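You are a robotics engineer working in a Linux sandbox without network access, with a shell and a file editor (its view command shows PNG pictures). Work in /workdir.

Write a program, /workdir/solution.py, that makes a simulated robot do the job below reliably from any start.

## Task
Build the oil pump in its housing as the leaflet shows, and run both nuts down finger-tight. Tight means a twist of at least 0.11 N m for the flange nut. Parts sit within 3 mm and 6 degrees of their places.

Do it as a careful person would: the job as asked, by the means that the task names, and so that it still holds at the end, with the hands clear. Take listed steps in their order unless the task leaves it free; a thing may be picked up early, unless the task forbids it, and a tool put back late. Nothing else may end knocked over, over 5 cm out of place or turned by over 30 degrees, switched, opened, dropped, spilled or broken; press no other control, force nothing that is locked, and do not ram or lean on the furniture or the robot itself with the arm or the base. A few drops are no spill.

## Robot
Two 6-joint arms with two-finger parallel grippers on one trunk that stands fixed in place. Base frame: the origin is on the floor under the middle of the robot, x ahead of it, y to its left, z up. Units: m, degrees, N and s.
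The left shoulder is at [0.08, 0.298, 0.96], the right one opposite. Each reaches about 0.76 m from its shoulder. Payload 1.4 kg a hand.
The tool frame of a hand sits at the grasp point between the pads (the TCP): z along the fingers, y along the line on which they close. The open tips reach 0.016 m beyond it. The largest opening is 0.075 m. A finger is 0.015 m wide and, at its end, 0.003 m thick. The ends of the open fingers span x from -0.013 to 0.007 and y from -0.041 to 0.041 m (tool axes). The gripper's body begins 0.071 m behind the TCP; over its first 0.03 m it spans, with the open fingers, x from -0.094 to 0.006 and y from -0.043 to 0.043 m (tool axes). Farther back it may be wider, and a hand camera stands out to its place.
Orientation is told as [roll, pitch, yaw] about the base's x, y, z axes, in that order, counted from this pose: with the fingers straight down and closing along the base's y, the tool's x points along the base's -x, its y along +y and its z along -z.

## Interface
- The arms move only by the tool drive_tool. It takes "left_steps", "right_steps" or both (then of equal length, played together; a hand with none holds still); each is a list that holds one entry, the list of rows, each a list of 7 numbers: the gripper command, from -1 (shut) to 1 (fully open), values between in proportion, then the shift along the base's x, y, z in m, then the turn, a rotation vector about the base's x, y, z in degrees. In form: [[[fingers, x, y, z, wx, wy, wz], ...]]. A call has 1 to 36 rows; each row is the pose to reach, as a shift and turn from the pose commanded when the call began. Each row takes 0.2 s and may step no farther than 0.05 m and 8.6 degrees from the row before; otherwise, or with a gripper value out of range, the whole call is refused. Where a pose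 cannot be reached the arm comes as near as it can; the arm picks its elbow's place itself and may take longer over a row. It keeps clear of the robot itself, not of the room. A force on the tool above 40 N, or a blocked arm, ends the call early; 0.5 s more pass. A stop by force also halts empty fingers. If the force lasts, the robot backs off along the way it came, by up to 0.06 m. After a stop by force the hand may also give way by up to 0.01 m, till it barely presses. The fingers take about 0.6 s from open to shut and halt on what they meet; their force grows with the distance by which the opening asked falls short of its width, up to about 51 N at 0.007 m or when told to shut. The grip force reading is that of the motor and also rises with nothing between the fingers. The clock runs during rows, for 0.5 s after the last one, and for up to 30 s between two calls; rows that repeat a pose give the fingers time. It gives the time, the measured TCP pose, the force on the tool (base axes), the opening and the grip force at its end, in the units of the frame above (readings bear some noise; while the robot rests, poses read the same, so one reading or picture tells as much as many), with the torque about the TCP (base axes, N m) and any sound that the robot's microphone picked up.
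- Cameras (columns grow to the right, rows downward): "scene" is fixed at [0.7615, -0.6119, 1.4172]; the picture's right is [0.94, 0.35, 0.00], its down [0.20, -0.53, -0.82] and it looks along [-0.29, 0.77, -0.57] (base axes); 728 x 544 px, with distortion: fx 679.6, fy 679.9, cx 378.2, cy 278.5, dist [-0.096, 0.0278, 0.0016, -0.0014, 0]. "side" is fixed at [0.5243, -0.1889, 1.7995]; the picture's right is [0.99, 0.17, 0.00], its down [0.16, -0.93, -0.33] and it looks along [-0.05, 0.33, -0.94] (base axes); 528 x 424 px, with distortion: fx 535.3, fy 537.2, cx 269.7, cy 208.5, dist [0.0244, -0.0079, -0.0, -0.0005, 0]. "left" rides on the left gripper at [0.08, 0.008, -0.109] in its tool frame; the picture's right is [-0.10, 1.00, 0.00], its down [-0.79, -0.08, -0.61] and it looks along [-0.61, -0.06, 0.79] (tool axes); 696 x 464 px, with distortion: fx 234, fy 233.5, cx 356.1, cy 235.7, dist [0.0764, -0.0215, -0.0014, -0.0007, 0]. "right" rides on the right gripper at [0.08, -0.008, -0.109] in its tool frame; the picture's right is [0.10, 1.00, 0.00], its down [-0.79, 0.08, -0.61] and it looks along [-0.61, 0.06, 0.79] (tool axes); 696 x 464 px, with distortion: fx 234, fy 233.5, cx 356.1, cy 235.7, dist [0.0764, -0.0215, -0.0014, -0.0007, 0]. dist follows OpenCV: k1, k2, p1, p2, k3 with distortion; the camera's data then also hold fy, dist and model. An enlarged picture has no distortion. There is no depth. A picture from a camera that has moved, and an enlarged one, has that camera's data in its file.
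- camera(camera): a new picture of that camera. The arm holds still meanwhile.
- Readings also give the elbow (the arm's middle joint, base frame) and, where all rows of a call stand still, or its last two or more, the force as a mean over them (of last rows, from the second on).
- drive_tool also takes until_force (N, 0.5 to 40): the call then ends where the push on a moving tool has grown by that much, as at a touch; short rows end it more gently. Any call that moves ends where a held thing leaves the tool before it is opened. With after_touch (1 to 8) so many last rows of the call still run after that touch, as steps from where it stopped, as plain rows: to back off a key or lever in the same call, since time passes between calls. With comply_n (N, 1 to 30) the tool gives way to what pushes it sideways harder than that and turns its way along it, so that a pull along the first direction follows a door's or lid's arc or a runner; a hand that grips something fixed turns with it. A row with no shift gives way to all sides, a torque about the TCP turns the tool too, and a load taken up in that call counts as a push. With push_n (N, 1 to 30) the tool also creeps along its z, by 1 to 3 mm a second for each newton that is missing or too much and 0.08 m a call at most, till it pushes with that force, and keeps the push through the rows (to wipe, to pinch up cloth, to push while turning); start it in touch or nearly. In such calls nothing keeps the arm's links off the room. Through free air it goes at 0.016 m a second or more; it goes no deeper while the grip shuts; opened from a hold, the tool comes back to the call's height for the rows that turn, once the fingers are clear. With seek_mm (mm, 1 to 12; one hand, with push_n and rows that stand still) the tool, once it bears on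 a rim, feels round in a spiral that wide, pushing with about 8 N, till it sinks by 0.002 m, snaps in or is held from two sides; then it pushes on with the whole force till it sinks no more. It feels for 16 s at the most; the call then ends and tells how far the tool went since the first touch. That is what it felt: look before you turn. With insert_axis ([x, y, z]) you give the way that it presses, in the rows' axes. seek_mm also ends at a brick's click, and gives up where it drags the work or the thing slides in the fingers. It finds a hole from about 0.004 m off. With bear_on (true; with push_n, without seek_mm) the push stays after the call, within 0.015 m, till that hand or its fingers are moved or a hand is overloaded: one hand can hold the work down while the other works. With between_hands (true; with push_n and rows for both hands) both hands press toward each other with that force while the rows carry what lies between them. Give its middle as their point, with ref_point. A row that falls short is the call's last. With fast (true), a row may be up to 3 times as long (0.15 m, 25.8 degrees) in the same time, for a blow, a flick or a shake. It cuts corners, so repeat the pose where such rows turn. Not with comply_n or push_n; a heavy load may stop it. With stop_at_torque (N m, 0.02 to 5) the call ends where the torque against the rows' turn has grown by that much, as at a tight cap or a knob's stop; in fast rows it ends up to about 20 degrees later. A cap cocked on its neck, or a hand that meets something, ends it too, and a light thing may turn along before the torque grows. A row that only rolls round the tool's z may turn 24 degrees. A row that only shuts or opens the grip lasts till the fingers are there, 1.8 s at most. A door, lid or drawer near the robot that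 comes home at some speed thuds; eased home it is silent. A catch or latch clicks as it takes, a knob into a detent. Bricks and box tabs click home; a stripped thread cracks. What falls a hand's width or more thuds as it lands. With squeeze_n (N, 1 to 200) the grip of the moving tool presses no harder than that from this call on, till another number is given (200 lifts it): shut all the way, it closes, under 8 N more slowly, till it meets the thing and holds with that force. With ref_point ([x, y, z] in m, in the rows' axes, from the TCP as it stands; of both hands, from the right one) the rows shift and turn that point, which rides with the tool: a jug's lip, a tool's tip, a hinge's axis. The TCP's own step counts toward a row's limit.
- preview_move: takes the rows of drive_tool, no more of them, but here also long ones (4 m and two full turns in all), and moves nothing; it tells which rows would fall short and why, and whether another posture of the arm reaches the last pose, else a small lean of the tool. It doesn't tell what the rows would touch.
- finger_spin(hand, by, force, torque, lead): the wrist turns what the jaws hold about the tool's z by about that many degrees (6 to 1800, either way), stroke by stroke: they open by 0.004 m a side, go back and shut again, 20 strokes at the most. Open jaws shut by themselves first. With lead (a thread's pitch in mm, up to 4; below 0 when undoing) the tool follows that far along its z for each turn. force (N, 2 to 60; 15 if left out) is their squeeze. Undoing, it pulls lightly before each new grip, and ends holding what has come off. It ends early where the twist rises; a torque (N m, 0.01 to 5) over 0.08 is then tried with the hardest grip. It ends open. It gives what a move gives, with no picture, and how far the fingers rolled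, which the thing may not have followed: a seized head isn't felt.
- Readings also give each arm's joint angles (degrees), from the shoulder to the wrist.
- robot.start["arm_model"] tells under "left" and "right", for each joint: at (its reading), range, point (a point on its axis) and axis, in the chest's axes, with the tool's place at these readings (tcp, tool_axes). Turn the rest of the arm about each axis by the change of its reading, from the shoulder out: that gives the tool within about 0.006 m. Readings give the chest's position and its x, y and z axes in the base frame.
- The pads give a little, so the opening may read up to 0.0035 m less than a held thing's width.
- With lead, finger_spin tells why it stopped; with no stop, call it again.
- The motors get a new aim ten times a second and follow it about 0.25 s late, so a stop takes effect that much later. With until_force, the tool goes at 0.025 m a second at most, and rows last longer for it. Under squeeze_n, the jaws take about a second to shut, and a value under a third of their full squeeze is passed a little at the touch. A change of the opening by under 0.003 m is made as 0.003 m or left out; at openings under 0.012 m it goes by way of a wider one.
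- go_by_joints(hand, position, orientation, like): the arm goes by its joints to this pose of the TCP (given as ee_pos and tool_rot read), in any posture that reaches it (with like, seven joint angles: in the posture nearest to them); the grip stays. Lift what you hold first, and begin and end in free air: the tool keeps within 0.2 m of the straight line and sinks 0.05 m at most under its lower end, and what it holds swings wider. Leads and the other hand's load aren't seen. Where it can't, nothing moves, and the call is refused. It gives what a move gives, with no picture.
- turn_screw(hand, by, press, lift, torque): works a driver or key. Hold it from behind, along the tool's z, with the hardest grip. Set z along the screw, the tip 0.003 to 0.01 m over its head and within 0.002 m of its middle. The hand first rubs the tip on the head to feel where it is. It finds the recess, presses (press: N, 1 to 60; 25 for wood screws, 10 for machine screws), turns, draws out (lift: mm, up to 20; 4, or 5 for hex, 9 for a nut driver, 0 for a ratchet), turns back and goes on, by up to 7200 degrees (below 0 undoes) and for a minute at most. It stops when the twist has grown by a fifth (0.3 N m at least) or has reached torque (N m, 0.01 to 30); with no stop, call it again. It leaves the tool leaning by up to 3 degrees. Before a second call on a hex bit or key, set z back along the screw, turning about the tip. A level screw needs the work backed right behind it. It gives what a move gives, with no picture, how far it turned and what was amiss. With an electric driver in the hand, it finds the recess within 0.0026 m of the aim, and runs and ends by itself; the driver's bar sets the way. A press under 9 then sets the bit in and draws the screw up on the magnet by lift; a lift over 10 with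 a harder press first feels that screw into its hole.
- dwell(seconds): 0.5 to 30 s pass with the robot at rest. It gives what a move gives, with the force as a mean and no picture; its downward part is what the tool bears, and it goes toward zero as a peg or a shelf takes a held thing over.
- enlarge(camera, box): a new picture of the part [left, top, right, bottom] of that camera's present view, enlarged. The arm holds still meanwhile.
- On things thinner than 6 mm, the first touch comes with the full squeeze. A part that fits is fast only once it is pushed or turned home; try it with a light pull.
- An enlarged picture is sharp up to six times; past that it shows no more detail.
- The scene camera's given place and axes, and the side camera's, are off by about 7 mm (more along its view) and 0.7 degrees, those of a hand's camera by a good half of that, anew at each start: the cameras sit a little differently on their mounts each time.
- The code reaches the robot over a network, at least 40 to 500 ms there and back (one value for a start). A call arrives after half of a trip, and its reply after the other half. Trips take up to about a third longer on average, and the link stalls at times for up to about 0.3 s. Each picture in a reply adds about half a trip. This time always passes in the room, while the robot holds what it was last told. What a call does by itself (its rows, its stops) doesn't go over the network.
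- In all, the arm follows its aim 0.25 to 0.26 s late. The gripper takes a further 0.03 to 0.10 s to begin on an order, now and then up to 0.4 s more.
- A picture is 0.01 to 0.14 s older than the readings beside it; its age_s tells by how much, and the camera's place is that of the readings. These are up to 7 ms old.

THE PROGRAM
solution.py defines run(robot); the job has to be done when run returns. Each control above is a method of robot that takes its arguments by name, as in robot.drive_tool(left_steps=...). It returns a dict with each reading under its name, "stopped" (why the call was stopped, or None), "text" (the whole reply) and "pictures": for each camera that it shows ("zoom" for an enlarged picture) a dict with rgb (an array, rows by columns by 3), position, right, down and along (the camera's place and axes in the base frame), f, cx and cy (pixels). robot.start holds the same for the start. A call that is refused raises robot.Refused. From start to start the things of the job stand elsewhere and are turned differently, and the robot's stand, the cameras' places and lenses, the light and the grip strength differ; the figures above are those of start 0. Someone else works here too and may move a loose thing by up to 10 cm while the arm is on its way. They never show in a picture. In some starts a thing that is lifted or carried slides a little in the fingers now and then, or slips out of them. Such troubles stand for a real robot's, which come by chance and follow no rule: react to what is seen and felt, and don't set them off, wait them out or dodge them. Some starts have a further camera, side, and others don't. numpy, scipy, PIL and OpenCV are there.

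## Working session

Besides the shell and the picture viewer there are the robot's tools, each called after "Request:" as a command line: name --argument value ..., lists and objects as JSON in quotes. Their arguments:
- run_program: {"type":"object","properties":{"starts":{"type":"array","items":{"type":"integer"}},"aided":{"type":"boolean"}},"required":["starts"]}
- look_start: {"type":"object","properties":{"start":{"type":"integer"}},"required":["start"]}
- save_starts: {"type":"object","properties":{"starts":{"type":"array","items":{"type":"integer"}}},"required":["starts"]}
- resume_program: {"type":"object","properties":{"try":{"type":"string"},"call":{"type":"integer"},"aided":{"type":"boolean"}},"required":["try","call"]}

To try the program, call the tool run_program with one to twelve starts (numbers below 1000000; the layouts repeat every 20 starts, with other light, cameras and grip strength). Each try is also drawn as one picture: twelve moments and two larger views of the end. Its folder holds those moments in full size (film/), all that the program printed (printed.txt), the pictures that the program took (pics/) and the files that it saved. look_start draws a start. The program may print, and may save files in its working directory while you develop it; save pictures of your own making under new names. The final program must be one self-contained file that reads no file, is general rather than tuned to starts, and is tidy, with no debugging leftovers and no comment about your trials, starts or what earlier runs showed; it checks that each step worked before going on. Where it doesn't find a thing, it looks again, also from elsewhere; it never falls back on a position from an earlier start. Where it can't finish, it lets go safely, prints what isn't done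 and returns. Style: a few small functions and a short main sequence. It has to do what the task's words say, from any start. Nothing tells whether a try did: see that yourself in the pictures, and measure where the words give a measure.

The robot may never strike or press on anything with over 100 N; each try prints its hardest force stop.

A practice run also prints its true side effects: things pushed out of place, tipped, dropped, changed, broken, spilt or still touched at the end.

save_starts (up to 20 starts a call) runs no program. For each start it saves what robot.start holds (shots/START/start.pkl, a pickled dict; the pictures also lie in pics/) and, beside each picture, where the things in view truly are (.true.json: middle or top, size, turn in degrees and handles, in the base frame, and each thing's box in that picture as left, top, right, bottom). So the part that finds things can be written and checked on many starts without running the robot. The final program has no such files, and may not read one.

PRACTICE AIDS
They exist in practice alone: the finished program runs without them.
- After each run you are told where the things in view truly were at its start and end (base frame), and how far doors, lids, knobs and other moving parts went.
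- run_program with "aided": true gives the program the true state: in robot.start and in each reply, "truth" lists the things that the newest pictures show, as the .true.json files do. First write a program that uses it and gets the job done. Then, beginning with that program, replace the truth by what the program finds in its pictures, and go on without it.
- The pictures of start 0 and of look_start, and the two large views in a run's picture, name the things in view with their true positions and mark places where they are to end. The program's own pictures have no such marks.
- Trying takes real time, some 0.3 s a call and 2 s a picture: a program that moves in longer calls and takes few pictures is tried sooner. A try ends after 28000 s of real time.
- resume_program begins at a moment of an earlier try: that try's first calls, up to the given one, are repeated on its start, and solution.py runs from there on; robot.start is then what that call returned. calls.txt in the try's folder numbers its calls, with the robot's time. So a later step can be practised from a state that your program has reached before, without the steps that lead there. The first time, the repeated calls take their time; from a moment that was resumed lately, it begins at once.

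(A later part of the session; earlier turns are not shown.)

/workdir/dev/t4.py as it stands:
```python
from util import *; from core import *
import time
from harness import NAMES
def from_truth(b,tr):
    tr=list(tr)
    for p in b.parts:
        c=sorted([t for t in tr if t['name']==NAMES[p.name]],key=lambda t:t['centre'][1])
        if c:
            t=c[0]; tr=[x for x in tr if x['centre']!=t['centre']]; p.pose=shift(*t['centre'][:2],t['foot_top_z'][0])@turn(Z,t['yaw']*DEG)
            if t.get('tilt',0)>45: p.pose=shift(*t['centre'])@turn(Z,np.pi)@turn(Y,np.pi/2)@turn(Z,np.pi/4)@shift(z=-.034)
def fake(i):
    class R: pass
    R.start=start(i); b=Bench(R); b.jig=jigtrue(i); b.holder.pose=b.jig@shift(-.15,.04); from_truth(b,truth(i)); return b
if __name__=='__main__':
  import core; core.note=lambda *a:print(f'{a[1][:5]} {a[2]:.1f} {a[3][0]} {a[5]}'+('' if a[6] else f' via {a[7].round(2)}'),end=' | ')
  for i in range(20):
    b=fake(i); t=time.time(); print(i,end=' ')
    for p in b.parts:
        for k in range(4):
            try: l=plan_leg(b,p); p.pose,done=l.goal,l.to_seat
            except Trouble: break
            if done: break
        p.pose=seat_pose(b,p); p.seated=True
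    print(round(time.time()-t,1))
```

Request:
run_program --starts '[500,520,501,502,503,504,506,509,513,515,516,517]'

```text
start 500: the program ran to its end; ended at 1364 s after 698 calls; force stops 0; side effects: none; picture: runs/026_start500/film.png
truly, at the start (base frame, m): outer rotor middle [0.551, 0.341, 0.75], turned 132.0 degrees; inner rotor middle [0.457, 0.005, 0.774], turned -114.0 degrees; relief plunger middle [0.368, 0.198, 0.75], turned 29.0 degrees; relief spring middle [0.385, 0.444, 0.751], turned -139.0 degrees; pump cover middle [0.679, 0.012, 0.752], turned 45.0 degrees; flange nut middle [0.62, 0.153, 0.745], turned -19.0 degrees; flange nut middle [0.529, 0.1, 0.745], turned -14.0 degrees
truly, at the end (base frame, m): inner rotor middle [0.533, 0.203, 0.79], turned -45.0 degrees; pump cover middle [0.53, 0.205, 0.796], turned -46.0 degrees; flange nut middle [0.485, 0.226, 0.796], turned 0.0 degrees; flange nut middle [0.576, 0.184, 0.796], turned 11.0 degrees
Setback: the first nut is not where it was
The pump is built and both nuts are tight.

start 520: the program ran to its end; ended at 1597 s after 653 calls; force stops 0; side effects: none; picture: runs/026_start520/film.png
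truly, at the start (base frame, m): outer rotor middle [0.551, 0.341, 0.75], turned 132.0 degrees; inner rotor middle [0.457, 0.005, 0.774], turned -114.0 degrees; relief plunger middle [0.368, 0.198, 0.75], turned 29.0 degrees; relief spring middle [0.385, 0.444, 0.751], turned -139.0 degrees; pump cover middle [0.679, 0.012, 0.752], turned 45.0 degrees; flange nut middle [0.62, 0.153, 0.745], turned -19.0 degrees; flange nut middle [0.529, 0.1, 0.745], turned -14.0 degrees
truly, at the end (base frame, m): inner rotor middle [0.533, 0.203, 0.79], turned -44.0 degrees; pump cover middle [0.53, 0.206, 0.796], turned -45.0 degrees; flange nut middle [0.576, 0.184, 0.796], turned 6.0 degrees; flange nut middle [0.485, 0.226, 0.796], turned -47.0 degrees
The pump is built and both nuts are tight.

start 501: the program ran to its end; ended at 1664 s after 739 calls; force stops 0; side effects: none; picture: runs/026_start501/film.png
truly, at the start (base frame, m): outer rotor middle [0.411, 0.26, 0.75], turned 93.0 degrees; inner rotor middle [0.464, -0.094, 0.782], turned 129.0 degrees; relief plunger middle [0.526, 0.202, 0.75], turned -106.0 degrees; relief spring middle [0.473, 0.065, 0.751], turned 155.0 degrees; pump cover middle [0.493, -0.204, 0.752], turned -98.0 degrees; flange nut middle [0.654, -0.085, 0.745], turned -40.0 degrees; flange nut middle [0.442, 0.02, 0.745], turned 32.0 degrees; panel cover middle [0.49, -0.47, 0.768], turned -90.0 degrees; fan relay middle [0.63, -0.444, 0.764], turned -90.0 degrees; fan relay middle [0.63, -0.392, 0.764], turned -90.0 degrees; pump relay middle [0.63, -0.496, 0.764], turned -90.0 degrees; horn relay middle [0.63, -0.548, 0.764], turned -90.0 degrees
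truly, at the end (base frame, m): inner rotor middle [0.52, -0.034, 0.79], turned 90.0 degrees; pump cover middle [0.519, -0.03, 0.796], turned -90.0 degrees; flange nut middle [0.537, -0.077, 0.796], turned -78.0 degrees; flange nut middle [0.503, 0.017, 0.796], turned -24.0 degrees; panel cover middle [0.49, -0.47, 0.768], turned -90.0 degrees; pump relay middle [0.63, -0.496, 0.764], turned -90.0 degrees; fan relay middle [0.63, -0.444, 0.764], turned -90.0 degrees; horn relay middle [0.63, -0.548, 0.764], turned -90.0 degrees; fan relay middle [0.63, -0.392, 0.764], turned -90.0 degrees
Setback: something has been moved
The pump is built and both nuts are tight.

start 502: the program ran to its end; ended at 1726 s after 851 calls; force stops 0; side effects: none; picture: runs/026_start502/film.png
truly, at the start (base frame, m): outer rotor middle [0.466, 0.297, 0.75], turned -8.0 degrees; inner rotor middle [0.667, -0.155, 0.774], turned -99.0 degrees; relief plunger middle [0.349, 0.234, 0.75], turned -141.0 degrees; relief spring middle [0.422, 0.015, 0.751], turned -177.0 degrees; pump cover middle [0.486, -0.189, 0.752], turned -45.0 degrees; flange nut middle [0.432, -0.092, 0.745], turned -58.0 degrees; flange nut middle [0.672, -0.068, 0.745], turned -92.0 degrees; panel cover middle [0.49, -0.47, 0.768], turned -90.0 degrees; fan relay middle [0.63, -0.444, 0.764], turned -90.0 degrees; fan relay middle [0.63, -0.392, 0.764], turned -90.0 degrees; pump relay middle [0.63, -0.496, 0.764], turned -90.0 degrees; horn relay middle [0.63, -0.548, 0.764], turned -90.0 degrees
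truly, at the end (base frame, m): inner rotor middle [0.52, -0.033, 0.79], turned -89.0 degrees; pump cover middle [0.519, -0.03, 0.796], turned -90.0 degrees; flange nut middle [0.537, -0.077, 0.796], turned -77.0 degrees; flange nut middle [0.503, 0.017, 0.796], turned -105.0 degrees; panel cover middle [0.49, -0.47, 0.768], turned -90.0 degrees; pump relay middle [0.63, -0.496, 0.764], turned -90.0 degrees; fan relay middle [0.63, -0.444, 0.764], turned -90.0 degrees; horn relay middle [0.63, -0.548, 0.764], turned -90.0 degrees; fan relay middle [0.63, -0.392, 0.764], turned -90.0 degrees
Setback: the plunger does not go in
The pump is built and both nuts are tight.

start 503: the program ran to its end; ended at 1532 s after 712 calls; force stops 0; side effects: none; picture: runs/026_start503/film.png
truly, at the start (base frame, m): outer rotor middle [0.394, 0.102, 0.75], turned 150.0 degrees; inner rotor middle [0.526, -0.206, 0.782], turned -60.0 degrees; relief plunger middle [0.461, 0.132, 0.75], turned -176.0 degrees; relief spring middle [0.642, -0.037, 0.751], turned 147.0 degrees; pump cover middle [0.479, -0.378, 0.752], turned -74.0 degrees; flange nut middle [0.351, -0.12, 0.745], turned -15.0 degrees; flange nut middle [0.51, -0.009, 0.745], turned 114.0 degrees; panel cover middle [0.49, -0.57, 0.768], turned -90.0 degrees
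truly, at the end (base frame, m): inner rotor middle [0.52, -0.134, 0.79], turned -90.0 degrees; pump cover middle [0.52, -0.13, 0.796], turned -90.0 degrees; flange nut middle [0.537, -0.177, 0.796], turned -39.0 degrees; flange nut middle [0.503, -0.083, 0.796], turned 113.0 degrees; panel cover middle [0.49, -0.57, 0.768], turned -90.0 degrees; fan relay middle [0.63, -0.492, 0.764], turned -90.0 degrees; fan relay middle [0.63, -0.544, 0.764], turned -90.0 degrees; pump relay middle [0.63, -0.596, 0.764], turned -90.0 degrees; horn relay middle [0.63, -0.648, 0.764], turned -90.0 degrees
The pump is built and both nuts are tight.

start 504: the program ran to its end; ended at 1869 s after 927 calls; force stops 0; side effects: none; picture: runs/026_start504/film.png
truly, at the start (base frame, m): outer rotor middle [0.57, 0.186, 0.75], turned -2.0 degrees; inner rotor middle [0.531, -0.208, 0.782], turned 28.0 degrees; relief plunger middle [0.517, 0.078, 0.75], turned 1.0 degrees; relief spring middle [0.661, 0.057, 0.751], turned 6.0 degrees; pump cover middle [0.439, -0.014, 0.752], turned -31.0 degrees; flange nut middle [0.569, -0.339, 0.745], turned 43.0 degrees; flange nut middle [0.618, -0.21, 0.745], turned -73.0 degrees; panel cover middle [0.49, -0.57, 0.768], turned -90.0 degrees; fan relay middle [0.63, -0.492, 0.764], turned -90.0 degrees; fan relay middle [0.63, -0.544, 0.764], turned -90.0 degrees; pump relay middle [0.63, -0.596, 0.764], turned -90.0 degrees
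truly, at the end (base frame, m): inner rotor middle [0.52, -0.134, 0.79], turned 0.0 degrees; pump cover middle [0.52, -0.13, 0.796], turned -90.0 degrees; flange nut middle [0.503, -0.083, 0.796], turned 43.0 degrees; flange nut middle [0.537, -0.177, 0.796], turned -93.0 degrees; panel cover middle [0.49, -0.57, 0.768], turned -90.0 degrees; fan relay middle [0.63, -0.492, 0.764], turned -90.0 degrees; fan relay middle [0.63, -0.544, 0.764], turned -90.0 degrees; pump relay middle [0.63, -0.596, 0.764], turned -90.0 degrees; horn relay middle [0.63, -0.648, 0.764], turned -90.0 degrees
Setback: the spring does not go in
The pump is built and both nuts are tight.

start 506: the program ran to its end; ended at 1438 s after 707 calls; force stops 0; side effects: none; picture: runs/026_start506/film.png
truly, at the start (base frame, m): outer rotor middle [0.581, -0.236, 0.75], turned -61.0 degrees; inner rotor middle [0.519, 0.189, 0.774], turned -170.0 degrees; relief plunger middle [0.437, -0.033, 0.75], turned 127.0 degrees; relief spring middle [0.4, 0.018, 0.751], turned 89.0 degrees; pump cover middle [0.4, -0.155, 0.752], turned 147.0 degrees; flange nut middle [0.556, -0.391, 0.745], turned 20.0 degrees; flange nut middle [0.516, -0.181, 0.745], turned 11.0 degrees; panel cover middle [0.49, -0.52, 0.768], turned -90.0 degrees; fan relay middle [0.63, -0.442, 0.764], turned -90.0 degrees; fan relay middle [0.63, -0.494, 0.764], turned -90.0 degrees; pump relay middle [0.63, -0.546, 0.764], turned -90.0 degrees
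truly, at the end (base frame, m): inner rotor middle [0.52, -0.084, 0.79], turned -180.0 degrees; pump cover middle [0.519, -0.081, 0.796], turned -90.0 degrees; flange nut middle [0.537, -0.127, 0.796], turned 95.0 degrees; flange nut middle [0.503, -0.033, 0.796], turned -48.0 degrees; panel cover middle [0.49, -0.52, 0.768], turned -90.0 degrees; fan relay middle [0.63, -0.494, 0.764], turned -90.0 degrees; fan relay middle [0.63, -0.442, 0.764], turned -90.0 degrees; pump relay middle [0.63, -0.546, 0.764], turned -90.0 degrees; horn relay middle [0.63, -0.598, 0.764], turned -90.0 degrees
The pump is built and both nuts are tight.

start 509: the program ran to its end; ended at 1296 s after 619 calls; force stops 0; side effects: none; picture: runs/026_start509/film.png
truly, at the start (base frame, m): outer rotor middle [0.376, 0.038, 0.75], turned 9.0 degrees; inner rotor middle [0.351, -0.23, 0.774], turned 80.0 degrees; relief plunger middle [0.456, 0.03, 0.75], turned 48.0 degrees; relief spring middle [0.599, 0.089, 0.751], turned -173.0 degrees; pump cover middle [0.558, -0.301, 0.752], turned 29.0 degrees; flange nut middle [0.411, -0.279, 0.745], turned -135.0 degrees; flange nut middle [0.495, 0.002, 0.745], turned -64.0 degrees
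truly, at the end (base frame, m): inner rotor middle [0.52, -0.133, 0.79], turned 90.0 degrees; pump cover middle [0.52, -0.13, 0.796], turned -90.0 degrees; flange nut middle [0.537, -0.177, 0.796], turned -157.0 degrees; flange nut middle [0.503, -0.083, 0.796], turned -66.0 degrees; panel cover middle [0.49, -0.57, 0.768], turned -90.0 degrees; fan relay middle [0.63, -0.492, 0.764], turned -90.0 degrees; fan relay middle [0.63, -0.544, 0.764], turned -90.0 degrees; pump relay middle [0.63, -0.596, 0.764], turned -90.0 degrees; horn relay middle [0.63, -0.648, 0.764], turned -90.0 degrees
The pump is built and both nuts are tight.

start 513: the program ran to its end; ended at 1601 s after 737 calls; force stops 0; side effects: none; picture: runs/026_start513/film.png
truly, at the start (base frame, m): outer rotor middle [0.376, 0.196, 0.75], turned -31.0 degrees; inner rotor middle [0.638, -0.268, 0.774], turned -101.0 degrees; relief plunger middle [0.39, -0.024, 0.75], turned 54.0 degrees; relief spring middle [0.387, 0.299, 0.751], turned -111.0 degrees; pump cover middle [0.517, -0.178, 0.752], turned -130.0 degrees; flange nut middle [0.327, -0.098, 0.745], turned 93.0 degrees; flange nut middle [0.418, 0.063, 0.745], turned -71.0 degrees; panel cover middle [0.49, -0.47, 0.768], turned -90.0 degrees; fan relay middle [0.63, -0.444, 0.764], turned -90.0 degrees; pump relay middle [0.63, -0.496, 0.764], turned -90.0 degrees; fan relay middle [0.63, -0.392, 0.764], turned -90.0 degrees; horn relay middle [0.63, -0.548, 0.764], turned -90.0 degrees
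truly, at the end (base frame, m): inner rotor middle [0.52, -0.034, 0.79], turned -90.0 degrees; pump cover middle [0.52, -0.03, 0.796], turned -90.0 degrees; flange nut middle [0.537, -0.077, 0.796], turned 43.0 degrees; flange nut middle [0.503, 0.017, 0.796], turned -80.0 degrees; panel cover middle [0.49, -0.47, 0.768], turned -90.0 degrees; pump relay middle [0.63, -0.496, 0.764], turned -90.0 degrees; fan relay middle [0.63, -0.444, 0.764], turned -90.0 degrees; horn relay middle [0.63, -0.548, 0.764], turned -90.0 degrees; fan relay middle [0.63, -0.392, 0.764], turned -90.0 degrees
The pump is built and both nuts are tight.

start 515: the program ran to its end; ended at 1999 s after 952 calls; force stops 0; side effects: none; picture: runs/026_start515/film.png
truly, at the start (base frame, m): outer rotor middle [0.479, 0.214, 0.75], turned 144.0 degrees; inner rotor middle [0.467, -0.198, 0.774], turned 2.0 degrees; relief plunger middle [0.446, -0.15, 0.75], turned 145.0 degrees; relief spring middle [0.441, 0.063, 0.751], turned -171.0 degrees; pump cover middle [0.635, -0.137, 0.752], turned 155.0 degrees; flange nut middle [0.609, -0.263, 0.745], turned -156.0 degrees; flange nut middle [0.423, -0.099, 0.745], turned 116.0 degrees; panel cover middle [0.49, -0.47, 0.768], turned -90.0 degrees; pump relay middle [0.63, -0.496, 0.764], turned -90.0 degrees; fan relay middle [0.63, -0.444, 0.764], turned -90.0 degrees; horn relay middle [0.63, -0.548, 0.764], turned -90.0 degrees; fan relay middle [0.63, -0.392, 0.764], turned -90.0 degrees
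truly, at the end (base frame, m): inner rotor middle [0.52, -0.034, 0.79], turned 1.0 degrees; pump cover middle [0.519, -0.03, 0.796], turned -90.0 degrees; flange nut middle [0.503, 0.017, 0.796], turned -120.0 degrees; flange nut middle [0.537, -0.077, 0.796], turned 106.0 degrees; panel cover middle [0.49, -0.47, 0.768], turned -90.0 degrees; pump relay middle [0.63, -0.496, 0.764], turned -90.0 degrees; fan relay middle [0.63, -0.444, 0.764], turned -90.0 degrees; horn relay middle [0.63, -0.548, 0.764], turned -90.0 degrees; fan relay middle [0.63, -0.392, 0.764], turned -90.0 degrees
Setback: the right arm is held up
The pump is built and both nuts are tight.

start 516: the program ran to its end; ended at 1376 s after 651 calls; force stops 0; side effects: none; picture: runs/026_start516/film.png
truly, at the start (base frame, m): outer rotor middle [0.343, 0.042, 0.75], turned -83.0 degrees; inner rotor middle [0.466, 0.104, 0.774], turned 95.0 degrees; relief plunger middle [0.539, 0.214, 0.75], turned 86.0 degrees; relief spring middle [0.389, -0.095, 0.751], turned -44.0 degrees; pump cover middle [0.556, -0.23, 0.752], turned -74.0 degrees; flange nut middle [0.384, -0.135, 0.745], turned 53.0 degrees; flange nut middle [0.377, -0.299, 0.745], turned 33.0 degrees; panel cover middle [0.49, -0.52, 0.768], turned -90.0 degrees; fan relay middle [0.63, -0.442, 0.764], turned -90.0 degrees
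truly, at the end (base frame, m): inner rotor middle [0.52, -0.084, 0.79], turned 90.0 degrees; pump cover middle [0.52, -0.081, 0.796], turned -90.0 degrees; flange nut middle [0.537, -0.127, 0.796], turned 45.0 degrees; flange nut middle [0.503, -0.033, 0.796], turned 58.0 degrees; panel cover middle [0.49, -0.52, 0.768], turned -90.0 degrees; fan relay middle [0.63, -0.494, 0.764], turned -90.0 degrees; fan relay middle [0.63, -0.442, 0.764], turned -90.0 degrees; pump relay middle [0.63, -0.546, 0.764], turned -90.0 degrees; horn relay middle [0.63, -0.598, 0.764], turned -90.0 degrees
The pump is built and both nuts are tight.

start 517: the program ran to its end; ended at 1417 s after 705 calls; force stops 0; side effects: none; picture: runs/026_start517/film.png
truly, at the start (base frame, m): outer rotor middle [0.419, -0.032, 0.75], turned -31.0 degrees; inner rotor middle [0.46, -0.173, 0.774], turned 154.0 degrees; relief plunger middle [0.486, 0.24, 0.75], turned 77.0 degrees; relief spring middle [0.571, 0.207, 0.751], turned 99.0 degrees; pump cover middle [0.568, -0.162, 0.752], turned -157.0 degrees; flange nut middle [0.435, -0.269, 0.745], turned 152.0 degrees; flange nut middle [0.344, -0.271, 0.745], turned 173.0 degrees; panel cover middle [0.49, -0.47, 0.768], turned -90.0 degrees; fan relay middle [0.63, -0.392, 0.764], turned -90.0 degrees; fan relay middle [0.63, -0.444, 0.764], turned -90.0 degrees
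truly, at the end (base frame, m): inner rotor middle [0.52, -0.034, 0.79], turned -180.0 degrees; pump cover middle [0.52, -0.031, 0.796], turned -91.0 degrees; flange nut middle [0.503, 0.017, 0.796], turned 178.0 degrees; flange nut middle [0.537, -0.077, 0.796], turned 163.0 degrees; panel cover middle [0.49, -0.47, 0.768], turned -90.0 degrees; pump relay middle [0.63, -0.496, 0.764], turned -90.0 degrees; fan relay middle [0.63, -0.444, 0.764], turned -90.0 degrees; horn relay middle [0.63, -0.548, 0.764], turned -90.0 degrees; fan relay middle [0.63, -0.392, 0.764], turned -90.0 degrees
The pump is built and both nuts are tight.
```

```bash
cd /workdir/runs; grep -h "final height" 026*/log.txt | awk '{printf "%.2f ",$5}'; echo; for r in 502 504; do echo == $r; grep -B200 -m1 "does not go in" 026_start$r/log.txt | grep -E "plan|hover|down|shut|refit" | tail -26 | cut -c1-140; done
```

```text
50.45 51.55 51.59 51.51 51.52 51.48 51.33 51.42 51.41 51.39 51.48 51.53 51.48 51.45 51.52 51.54 51.58 51.49 51.45 51.47 51.63 51.64 51.28 51.45 
== 502
[222 384] down 0.004 0 [-3.16  1.92 -6.78  0.45  0.61 -0.15] [5.4, -2.9, -0.3]
[223 386] down 0.0 0 [-6.09  3.68 -6.51  0.85  1.3  -0.12] [5.3, -3.3, 1.0]
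[224 388] down -0.002 0 [-5.9   3.56 -6.4   0.84  1.28 -0.12] [5.5, -3.4, 1.8]
[225 392] down -0.002 -8 [-6.12  4.19 -6.2   0.92  1.43  7.96] [-2.0, 0.3, 0.9]
[226 397] down -0.002 -16 [-5.42  4.53 -6.28  0.88  1.38 15.88] [-8.2, 4.6, -1.5]
[232 405] refit plunger [0.86 0.94] [-0.02  0.02  0.04  0.02  0.01 -0.11]
[232 405] hover [ 0.08 -0.38 -1.73 -0.25 -0.15  0.19]
[233 409] down 0.004 0 [-4.1   2.19 -8.1   0.34  0.74  0.12] [5.7, -3.3, 0.0]
[234 411] down 0.0 0 [-6.43  3.62 -6.45  0.79  1.42  0.04] [-2.2, 1.4, 0.8]
[235 413] down -0.002 0 [-6.09  3.86 -6.39  0.78  1.4   0.08] [-0.2, 0.9, 0.7]
[236 418] down -0.002 -8 [-6.01  4.94 -6.17  0.79  1.56  8.21] [-6.3, 4.0, 1.1]
[237 422] down -0.002 -16 [-5.27  5.58 -6.39  0.84  1.29 16.19] [3.9, -2.4, 2.3]
[244 432] refit plunger [0.86 0.91] [ 0.   -0.02 -0.04 -0.04  0.08 -0.05]
[244 432] hover [ 0.49 -0.03 -2.9  -0.18 -0.41 -0.38]
[245 435] down 0.004 0 [-3.83  3.53 -6.98  0.65  0.66 -0.01] [-4.2, 2.9, -0.8]
[246 437] down 0.0 0 [-5.75  4.53 -6.43  0.91  1.16 -0.01] [4.8, -2.9, 1.1]
[247 440] down -0.002 0 [-5.92  4.31 -6.31  0.86  1.21 -0.05] [1.4, -0.4, 2.2]
[248 444] down -0.002 -8 [-6.15  4.54 -6.29  0.99  1.28  8.01] [-4.2, 2.1, -0.3]
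[249 448] down -0.002 -16 [-5.53  4.69 -6.4   0.79  1.46 16.09] [2.1, -1.1, 0.6]
[259 463] refit plunger [0.86 0.92] [-0.01  0.    0.04  0.02  0.05 -0.22]
[259 463] hover [-0.1  -0.06 -2.11 -0.08 -0.25  0.32]
[260 466] down 0.004 0 [-3.03  1.94 -6.92  0.33  0.28 -0.16] [1.6, -0.1, 0.4]
[261 468] down 0.0 0 [-6.6   4.1  -6.5   0.83  1.23 -0.03] [-5.7, 3.8, 0.8]
[262 471] down -0.002 0 [-6.31  4.25 -6.61  0.83  1.25 -0.  ] [6.7, -3.7, 2.2]
[263 475] down -0.002 -8 [-6.58  4.6  -6.59  0.86  1.39  7.93] [0.8, -0.4, 0.2]
[264 479] down -0.002 -16 [-6.62  4.93 -6.64  0.68  1.81 15.98] [-2.2, 0.9, 0.9]
== 504
[421 709] hover [ -3.18   1.68 -19.03  -1.     1.1    0.33]
[425 714] refit spring [0.81 0.96] [ 0.15 -0.22 -4.67 -1.08 -0.19 -0.09]
[425 714] hover [ -3.41   1.39 -14.16   1.42   1.1   -0.13]
[429 719] refit spring [0.67 0.96] [-0.13 -0.18 -0.5  -0.59  0.97 -0.08]
[429 719] hover [ -3.31   1.85 -13.81   0.98   0.15  -0.12]
[433 724] refit spring [0.81 1.  ] [-0.14  0.04 -0.68 -0.24  0.14  0.22]
[433 724] hover [ -3.04   2.   -13.25   0.83   0.74  -0.25]
[434 728] down 0.016 0 [ -3.06   2.03 -21.76   0.66   0.86  -0.02] [-1.4, 2.0, 3.4]
[435 730] down 0.012 0 [ -2.93   1.91 -21.46   0.66   0.86  -0.02] [2.8, -0.6, 3.5]
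[436 733] down 0.01 0 [ -2.96   1.94 -21.25   0.74   0.95  -0.02] [1.5, -0.9, 5.2]
[437 737] down 0.01 -8 [ -2.3    3.03 -21.35   0.86   0.7    8.12] [2.6, -1.4, 4.7]
[438 741] down 0.01 -16 [ -2.24   2.95 -20.69   0.8    0.85  16.44] [-2.0, 2.8, 5.3]
[443 748] refit spring [0.83 1.  ] [-0.04 -0.1  -0.09 -0.38  0.29  0.2 ]
[443 748] hover [ -2.9    2.14 -13.24   0.97   0.69  -0.29]
[447 753] refit spring [0.88 1.  ] [ 0.05  0.06  0.02  0.31 -0.28  0.31]
[447 753] hover [ -2.9    2.06 -13.31   0.51   1.09  -0.33]
[451 758] refit spring [0.62 1.  ] [ 0.06 -0.03  0.67 -0.27 -0.15 -0.  ]
[451 758] hover [ -3.04   2.22 -13.94   0.49   0.91  -0.31]
[455 762] refit spring [0.69 0.96] [ 0.09  0.13  0.31  1.02 -0.45 -0.12]
[455 762] hover [ -3.13   2.03 -14.27  -0.53   1.34  -0.16]
[459 767] refit spring [0.78 0.96] [ 0.04 -0.01 -0.65 -0.69 -0.48 -0.14]
[459 767] hover [ -3.42   1.82 -13.34   1.46   1.01  -0.01]
[460 771] down 0.016 0 [ -3.8    1.53 -22.04   0.56   0.97  -0.08] [-1.0, 2.7, 3.6]
[461 773] down 0.014 0 [ -3.69   1.47 -21.73   0.57   0.93  -0.12] [0.1, 1.2, 4.5]
[462 778] down 0.014 -8 [ -3.22   2.44 -21.72   0.51   0.89   7.96] [4.5, -3.7, 3.5]
[463 782] down 0.014 -16 [ -2.46   3.26 -21.28   0.86   0.59  16.02] [1.1, 0.1, 4.0]
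```

```bash
cd /workdir/runs; grep -B32 -A3 -m1 "held up" 026_start515/log.txt | grep -vE "AT|vote|bearing" | cut -c1-230
```

```text
[368 673] lag 0.3573
[369 674] lag 0.34
[370 676] lag 0.3324
[371 678] lag 0.3362
[372 679] lag 0.6332
[373 681] lag 0.3268
[374 682] lag 0.3359
[375 684] lag 0.342
[376 686] lag 0.341
[377 687] lag 0.335
[378 689] lag 0.2838
[380 689] refit cover [0.9  0.84] [-0.02 -0.02 -0.08 -0.16  0.15 -0.23]
[380 689] hover [-1.47  1.54 -0.31  0.4   0.15  0.57]
[381 693] down 0.004 0 [ 1.07  1.33  2.79  0.26 -0.36 -0.07] [-2.9, -0.8, -3.5]
[382 695] down 0.0 0 [ 0.51  1.06  3.05  0.13 -0.06  0.03] [5.4, 0.3, -0.5]
[383 696] lag 1.4377
[384 698] lag 0.2298
[385 699] lag 0.1402
[386 701] lag 0.4175
[388 701] refit cover [0.93 0.86] [ 0.27  0.03 -0.14 -1.47  0.19 -7.48]
[388 701] hover [-0.06 -0.49 -3.25  1.28 -0.16  7.56]
[389 705] lag 1.1026
[390 706] lag 2.3051
[392 706] refit cover [0.9  0.82] [ 0.58 -0.66  0.43 -0.51 -0.6   0.01]
[392 706] hover [ -1.35   0.6  -12.93   0.37   1.65  -0.01]
[393 710] lag 13.3252
[394 712] TROUBLE the right arm is held up
[395 716] lag 0.3934
[395 716] travel left 0.84 [-0.18 -0.83 -2.5  -0.4   0.12 -0.15]
[399 730] lag 1.378
```

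```bash
cd /workdir/runs; grep -E "plan (plunger|spring)|shut|refit (plunger|spring)|hover|TROUBLE" 026_start502/log.txt | awk '/plan plunger/{f=1} f' | head -9 | cut -c1-130; grep "plan plunger" 026_start502/log.txt; grep -E "plan (plunger|spring)|shut|refit (plunger|spring)|hover|TROUBLE" 026_start504/log.txt | awk '/plan spring/{f=1} f' | head -12 | cut -c1-130; grep "plan spring" 026_start504/log.txt; cd ../dev; cat sheet.py; ls ../runs/026_start502/pics | sed -n '/022[0-9]\|021[5-9]/p' | tr '\n' ' '
```

```text
[177 298] plan plunger 2.4904 left 342 30 True [0.54 0.01 0.78]
[183 308] refit plunger [0.88] [-1.76  1.67  1.33 -0.11 -0.37  0.22]
[187 315] refit plunger [0.9] [-0.64 -0.8  -0.2   0.02  0.22 -1.08]
[192 322] shut 0.0125 [-0.72  0.45 -0.17  0.13 -0.01 -0.21]
[198 338] refit plunger [0.85 0.92] [-0.06 -0.17 -0.38  0.41  0.25  0.13]
[206 349] refit plunger [0.84 0.91] [ 0.03  0.02 -0.02 -0.22  0.01 -0.03]
[206 349] hover [-0.38  0.04 -2.    0.08 -0.23  0.16]
[221 380] refit plunger [0.81 0.92] [ 0.   -0.03  0.01 -0.17  0.11 -0.06]
[221 380] hover [ 0.24 -0.49 -0.98 -0.11 -0.32 -0.2 ]
[177 298] plan plunger 2.4904 left 342 30 True [0.54 0.01 0.78]
[283 513] plan plunger 2.5394 right 60 36 True [0.54 0.01 0.78]
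[273 470] plan spring 4.0068 left 336 45 True [ 0.55 -0.09  0.78]
[279 482] refit spring [0.73] [ 3.06 -2.34 -1.08 -0.87 -0.27 -4.79]
[286 494] refit spring [0.7] [-0.64 -0.76  0.48 -0.1  -0.11  0.12]
[298 512] shut 0.0116 [-0.35  0.28  0.61  0.32  0.19  0.19]
[304 524] refit spring [0.67 0.81] [-1.48  1.46  1.47  0.8   1.82 -0.26]
[309 530] refit spring [0.64 0.8 ] [ 1.77 -1.53  7.83 -4.37 -2.99  0.13]
[309 530] hover [ -2.38   1.   -10.46   4.13   3.18  -0.2 ]
[324 552] refit spring [0.8  0.91] [ 0.02 -0.21  9.38  0.71  0.   -0.29]
[324 552] hover [ -0.72   1.08 -15.74  -0.46   0.39   0.15]
[342 578] refit spring [0.62 0.91] [ 0.2   0.28  1.16  1.13 -0.74 -0.07]
[342 578] hover [ -2.78   2.18 -10.63  -0.67   1.23   0.07]
[346 582] refit spring [0.67 0.96] [-0.    0.04  3.13 -0.61 -0.13 -0.05]
[273 470] plan spring 4.0068 left 336 45 True [ 0.55 -0.09  0.78]
[478 811] plan spring 5.1772 left 318 48 True [ 0.55 -0.09  0.78]
import sys,glob,cv2,numpy as np
fs=[f for a in sys.argv[2:] for f in sorted(glob.glob(f'/workdir/runs/{sys.argv[1]}/snap/{a}*'))] if len(sys.argv)>2 else sorted(glob.glob('/workdir/runs/'+sys.argv[1]))
ims=[]
for f in fs:
    im=cv2.imread(f)
    for k in range(im.shape[1]//696):
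        i=im[:,k*696:(k+1)*696].copy(); cv2.putText(i,f.split('/')[-3]+' '+f.split('/')[-1],(5,18),0,0.6,(0,255,255),2); ims.append(i)
ims=ims[:20]; n=2 if len(ims)<5 else 3 if len(ims)<10 else 4
ims+=[ims[0]*0]*(-len(ims)%n); G=np.vstack([np.hstack(ims[j:j+n]) for j in range(0,len(ims),n)]); k=min(1,1800/G.shape[1])
cv2.imwrite('/workdir/view/a.png',cv2.resize(G,None,fx=k,fy=k,interpolation=cv2.INTER_AREA))
```

```bash
cd /workdir/runs; python -c "
import cv2,numpy as np
fs=['026_start502/snap/0232_refit_plunger.jpg','026_start504/snap/0304_refit_spring.jpg','026_start504/snap/0324_refit_spring.jpg']
a=[cv2.imread(f) for f in fs]
cv2.imwrite('/workdir/view/a.png',cv2.resize(np.vstack(a),None,fx=.8,fy=.8,interpolation=cv2.INTER_AREA))"; sed -n '/^\[30[0-9] /p;/^\[31[0-9] /p' 026_start504/log.txt | grep -v bearing | cut -c1-140 | head -24
```

```text
[300 521] lag 0.3902
[300 521] travel left 0.865 [ 1.28  1.64 -2.46  0.23  0.18  0.52]
[302 524] lag 0.7542
[302 524] travel right 0.84 [ 0.65  0.65  3.18 -0.42 -0.8   0.13]
[304 524] refit spring [0.67 0.81] [-1.48  1.46  1.47  0.8   1.82 -0.26]
[305 528] lag 0.127
[306 529] lag 0.3204
[307 530] lag 0.1163
[309 530] refit spring [0.64 0.8 ] [ 1.77 -1.53  7.83 -4.37 -2.99  0.13]
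[309 530] hover [ -2.38   1.   -10.46   4.13   3.18  -0.2 ]
[310 534] lag 0.7093
[311 535] lag 0.2357
[312 537] lag 0.2367
[313 538] lag 0.2211
[314 540] lag 0.2189
[315 541] lag 0.2195
[316 543] lag 0.2372
[317 544] lag 0.228
[318 546] lag 0.2385
[319 547] lag 0.1783
```

View /workdir/view/a.png

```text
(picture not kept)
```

```bash
cd /workdir/dev; ls ../runs/026_start504/pics | head -3; ls ../runs/026_start504/pics | wc -l; cat aims.py; python aims.py 026_start502 198 235 | cut -c1-170; cat replay.py | head -40
```

```text
000_left.json
000_left.png
000_right.json
544
from replay import *
def aims(run):
    """per drive call: n, arm, aims (rows x 6), motors before, motors after, kwargs"""
    C=calls(run); R=Replay(run); A={n:Arm(R,n) for n in('left','right')}; out=[]
    for i,(name,k,r) in enumerate(C):
        if isinstance(r,str): continue
        if name=='go_by_joints': a=A[k['hand']]; a.aim=a.motors; a.read(r)
        if name=='drive_tool':
            n='left' if 'left_steps' in k else 'right'; a=A[n]; P=a.nominal(a.aim); m0=a.motors
            q=np.array([solve_joints(inv(a.shoulder)@shift(*P[:3,3])@twist(np.array(s[1:])*[1,1,1,DEG,DEG,DEG])@shift(*-P[:3,3])@P) for s in k[n+'_steps'][0]])
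            q0=a.aim; a.read(r); a.aim=a.motors if r['stopped'] else q[-1]; out.append((i,n,q,m0,a.motors,q0,r))
    return out
if __name__=='__main__':
    import sys
    for i,n,q,m0,m1,q0,r in aims(sys.argv[1]):
        if int(sys.argv[2])<=i<=int(sys.argv[3]): print(i,n[0],len(q),'aim-m0',(q[-min(2,len(q))]-m0)/DEG,'moved',(m1-m0)/DEG,'aim-m1',(q[-min(2,len(q))]-m1)/DEG)
199 l 8 aim-m0 [ 0.01  2.32  2.09 -3.46 -1.04  0.77] moved [ 0.17  0.74  1.67 -2.75 -0.41  0.2 ] aim-m1 [-0.16  1.58  0.42 -0.71 -0.63  0.56]
200 l 4 aim-m0 [-0.09  1.89 -0.27  0.94  0.06 -0.89] moved [-0.01  0.36 -0.1   0.32  0.1  -0.5 ] aim-m1 [-0.09  1.53 -0.17  0.63 -0.04 -0.39]
201 l 4 aim-m0 [-0.09  1.68 -0.27  0.71 -0.02  1.02] moved [ 0.02  0.41 -0.    0.39  0.01  0.2 ] aim-m1 [-0.11  1.27 -0.27  0.32 -0.03  0.82]
202 l 4 aim-m0 [-0.11 -1.71 -0.27 -1.16 -0.02  0.89] moved [-0.01 -0.07  0.07 -0.04 -0.    0.1 ] aim-m1 [-0.09 -1.64 -0.35 -1.12 -0.02  0.79]
203 l 4 aim-m0 [-0.09 -1.77 -0.27 -1.33 -0.02  0.8 ] moved [-0.12 -0.   -0.22 -0.02 -0.    0.  ] aim-m1 [ 0.02 -1.77 -0.06 -1.31 -0.01  0.8 ]
204 l 4 aim-m0 [ 0.02 -1.79 -0.27 -1.26 -0.01  0.1 ] moved [-0.    0.08 -0.25 -0.04 -0.    0.  ] aim-m1 [ 0.03 -1.87 -0.02 -1.21 -0.01  0.1 ]
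207 l 6 aim-m0 [-0.45  1.55  1.34 -2.46  1.04  0.89] moved [-0.16  0.09  0.53 -1.47  0.31 -0.  ] aim-m1 [-0.29  1.46  0.81 -1.    0.73  0.9 ]
208 l 8 aim-m0 [ 0.04  1.78  1.16 -1.62 -0.05  0.9 ] moved [ 0.1   0.07  0.25 -0.88 -0.1   0.  ] aim-m1 [-0.06  1.72  0.92 -0.74  0.06  0.9 ]
209 l 9 aim-m0 [-0.07  1.88  1.08  0.53  0.18  0.9 ] moved [ 0.02 -0.09  0.2  -0.16  0.01  0.1 ] aim-m1 [-0.09  1.97  0.88  0.7   0.17  0.8 ]
210 l 18 aim-m0 [ 1.11  2.13 -0.69  1.14 -5.2  -8.22] moved [ 0.89  0.24 -0.44  0.34 -4.4  -7.5 ] aim-m1 [ 0.22  1.89 -0.25  0.8  -0.79 -0.72]
211 l 18 aim-m0 [ 0.99  2.47 -1.58  2.25 -5.15 -8.4 ] moved [ 0.71  0.53 -0.91  0.78 -4.5  -7.6 ] aim-m1 [ 0.28  1.95 -0.67  1.47 -0.65 -0.8 ]
212 l 18 aim-m0 [-2.02 -3.04 -0.2   1.82  9.88 16.  ] moved [-1.79 -1.23  0.57  0.98  9.3  15.2 ] aim-m1 [-0.22 -1.81 -0.77  0.84  0.58  0.8 ]
213 l 4 aim-m0 [ 0.1   1.62 -0.23  1.1  -0.82  0.09] moved [ 0.04  0.07 -0.08  0.34 -0.12  0.  ] aim-m1 [ 0.07  1.55 -0.15  0.77 -0.7   0.08]
214 l 4 aim-m0 [ 0.07  1.67 -0.23  0.86 -0.03  0.74] moved [-0.04  0.43 -0.03  0.16  0.02 -0.  ] aim-m1 [ 0.11  1.24 -0.2   0.7  -0.04  0.75]
215 l 4 aim-m0 [ 0.1  -1.97 -0.23 -0.26 -0.04  0.1 ] moved [ 0.01 -0.07  0.09 -0.02  0.   -0.  ] aim-m1 [ 0.09 -1.89 -0.32 -0.24 -0.04  0.1 ]
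216 l 4 aim-m0 [ 0.09 -2.05 -0.23 -0.25 -0.04  0.1 ] moved [-0.    0.05 -0.09  0.04  0.   -0.  ] aim-m1 [ 0.1  -2.1  -0.14 -0.28 -0.04  0.1 ]
217 l 4 aim-m0 [ 0.1  -2.16 -0.23 -0.26 -0.04  0.1 ] moved [-0.   -0.01  0.01  0.01 -0.    0.  ] aim-m1 [ 0.1  -2.15 -0.24 -0.28 -0.04  0.1 ]
218 l 4 aim-m0 [ 0.1  -2.26 -0.23 -0.26 -0.04  0.1 ] moved [-0.01  0.01 -0.01 -0.01 -0.    0.1 ] aim-m1 [ 0.11 -2.27 -0.22 -0.25 -0.04 -0.  ]
219 l 4 aim-m0 [ 0.1  -2.36 -0.23 -0.25  0.67  0.09] moved [ 0.01 -0.09  0.02  0.02  0.1  -0.  ] aim-m1 [ 0.1  -2.27 -0.25 -0.27  0.57  0.09]
222 l 6 aim-m0 [-0.2   1.46  1.28 -2.59 -0.32 -0.72] moved [-0.04  0.04  0.61 -1.8  -0.01  0.  ] aim-m1 [-0.16  1.42  0.67 -0.79 -0.31 -0.72]
223 l 7 aim-m0 [ 0.03  1.74  1.02 -1.4  -0.22 -0.71] moved [ 0.12  0.09  0.2  -1.09 -0.09 -0.1 ] aim-m1 [-0.08  1.65  0.81 -0.31 -0.13 -0.61]
224 l 9 aim-m0 [-0.08  1.82  0.98  1.27 -0.   -0.61] moved [-0.09 -0.03  0.07 -0.02  0.   -0.  ] aim-m1 [ 0.01  1.85  0.91  1.29 -0.   -0.6 ]
225 l 18 aim-m0 [ 1.21  1.98 -0.3   1.58 -5.23 -8.33] moved [ 0.99  0.11 -0.11 -0.01 -4.6  -7.6 ] aim-m1 [ 0.22  1.87 -0.2   1.59 -0.63 -0.73]
226 l 18 aim-m0 [ 0.99  2.42 -1.65  2.96 -5.   -8.39] moved [ 0.73  0.51 -1.12  1.48 -4.42 -7.5 ] aim-m1 [ 0.26  1.91 -0.53  1.48 -0.58 -0.9 ]
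227 l 17 aim-m0 [-2.03 -3.44 -0.21  1.98  9.84 15.87] moved [-1.75 -1.71  0.55  1.06  9.12 15.3 ] aim-m1 [-0.29 -1.73 -0.76  0.93  0.73  0.57]
228 l 4 aim-m0 [ 0.1   2.03 -0.21  1.02 -0.11 -0.71] moved [-0.04  0.91 -0.15  0.85 -0.01 -0.1 ] aim-m1 [ 0.14  1.12 -0.06  0.18 -0.1  -0.62]
229 l 4 aim-m0 [ 0.1  -2.15 -0.21 -1.77 -0.1  -0.99] moved [ 0.01 -0.03  0.03 -0.15  0.   -0.4 ] aim-m1 [ 0.1  -2.12 -0.24 -1.61 -0.11 -0.59]
230 l 4 aim-m0 [ 0.1  -2.18 -0.21 -1.84 -0.11  0.7 ] moved [ 0.01 -0.02 -0.03 -0.42  0.    0.1 ] aim-m1 [ 0.09 -2.16 -0.18 -1.42 -0.11  0.6 ]
233 l 6 aim-m0 [ 0.04  1.46  1.24 -2.71 -0.27  0.85] moved [-0.01  0.23  0.11 -1.4  -0.    0.1 ] aim-m1 [ 0.05  1.23  1.13 -1.31 -0.26  0.75]
234 l 8 aim-m0 [ 0.04  1.57  1.46 -1.94 -0.18  0.74] moved [ 0.07  0.01  0.69 -1.51  0.02  0.09] aim-m1 [-0.03  1.56  0.77 -0.42 -0.2   0.65]
235 l 9 aim-m0 [-0.03  1.72  0.95  1.29 -0.24  0.31] moved [-0.12 -0.02  0.04  0.04 -0.    0.  ] aim-m1 [ 0.09  1.74  0.91  1.25 -0.24  0.31]
from t4 import *
import core,harness
class End(Exception): pass
def calls(run):
    f=open(f'/workdir/runs/{run}/calls.pkl','rb'); C=[]
    try:
        while 1: C.append(pickle.load(f))
    except EOFError: return C
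class Replay:
    class Refused(Exception): pass
    def __init__(s,run,stop=1e9):
        s.C=calls(run); R=f'/workdir/runs/{run}/pics/'; s.n=0; s.stop=stop
        pics=sorted([f for f in glob.glob(R+'*.png') if '/000_' not in f],key=lambda f:int(f.split('/')[-1].split('_')[0])); s.pics=dict(zip([i for i,c in enumerate(s.C) if c[0] in('camera','enlarge')],pics))
        s.start=s.C[0][2]
        for c,p in s.start['pictures'].items(): p['rgb']=np.array(Image.open(R+f'000_{c}.png').convert('RGB'))
    def reply(s,n):
        r=s.C[n][2]
        return {**r,'pictures':{c:{**p,'rgb':np.array(Image.open(s.pics[n]).convert('RGB'))} for c,p in r['pictures'].items()}}
    def __getattr__(s,name):
        def call(**k):
            s.n+=1
            if s.n>s.stop or s.n>=len(s.C) or s.C[s.n][0]!=name: raise End(s.n)
            return s.reply(s.n)
        return call
```

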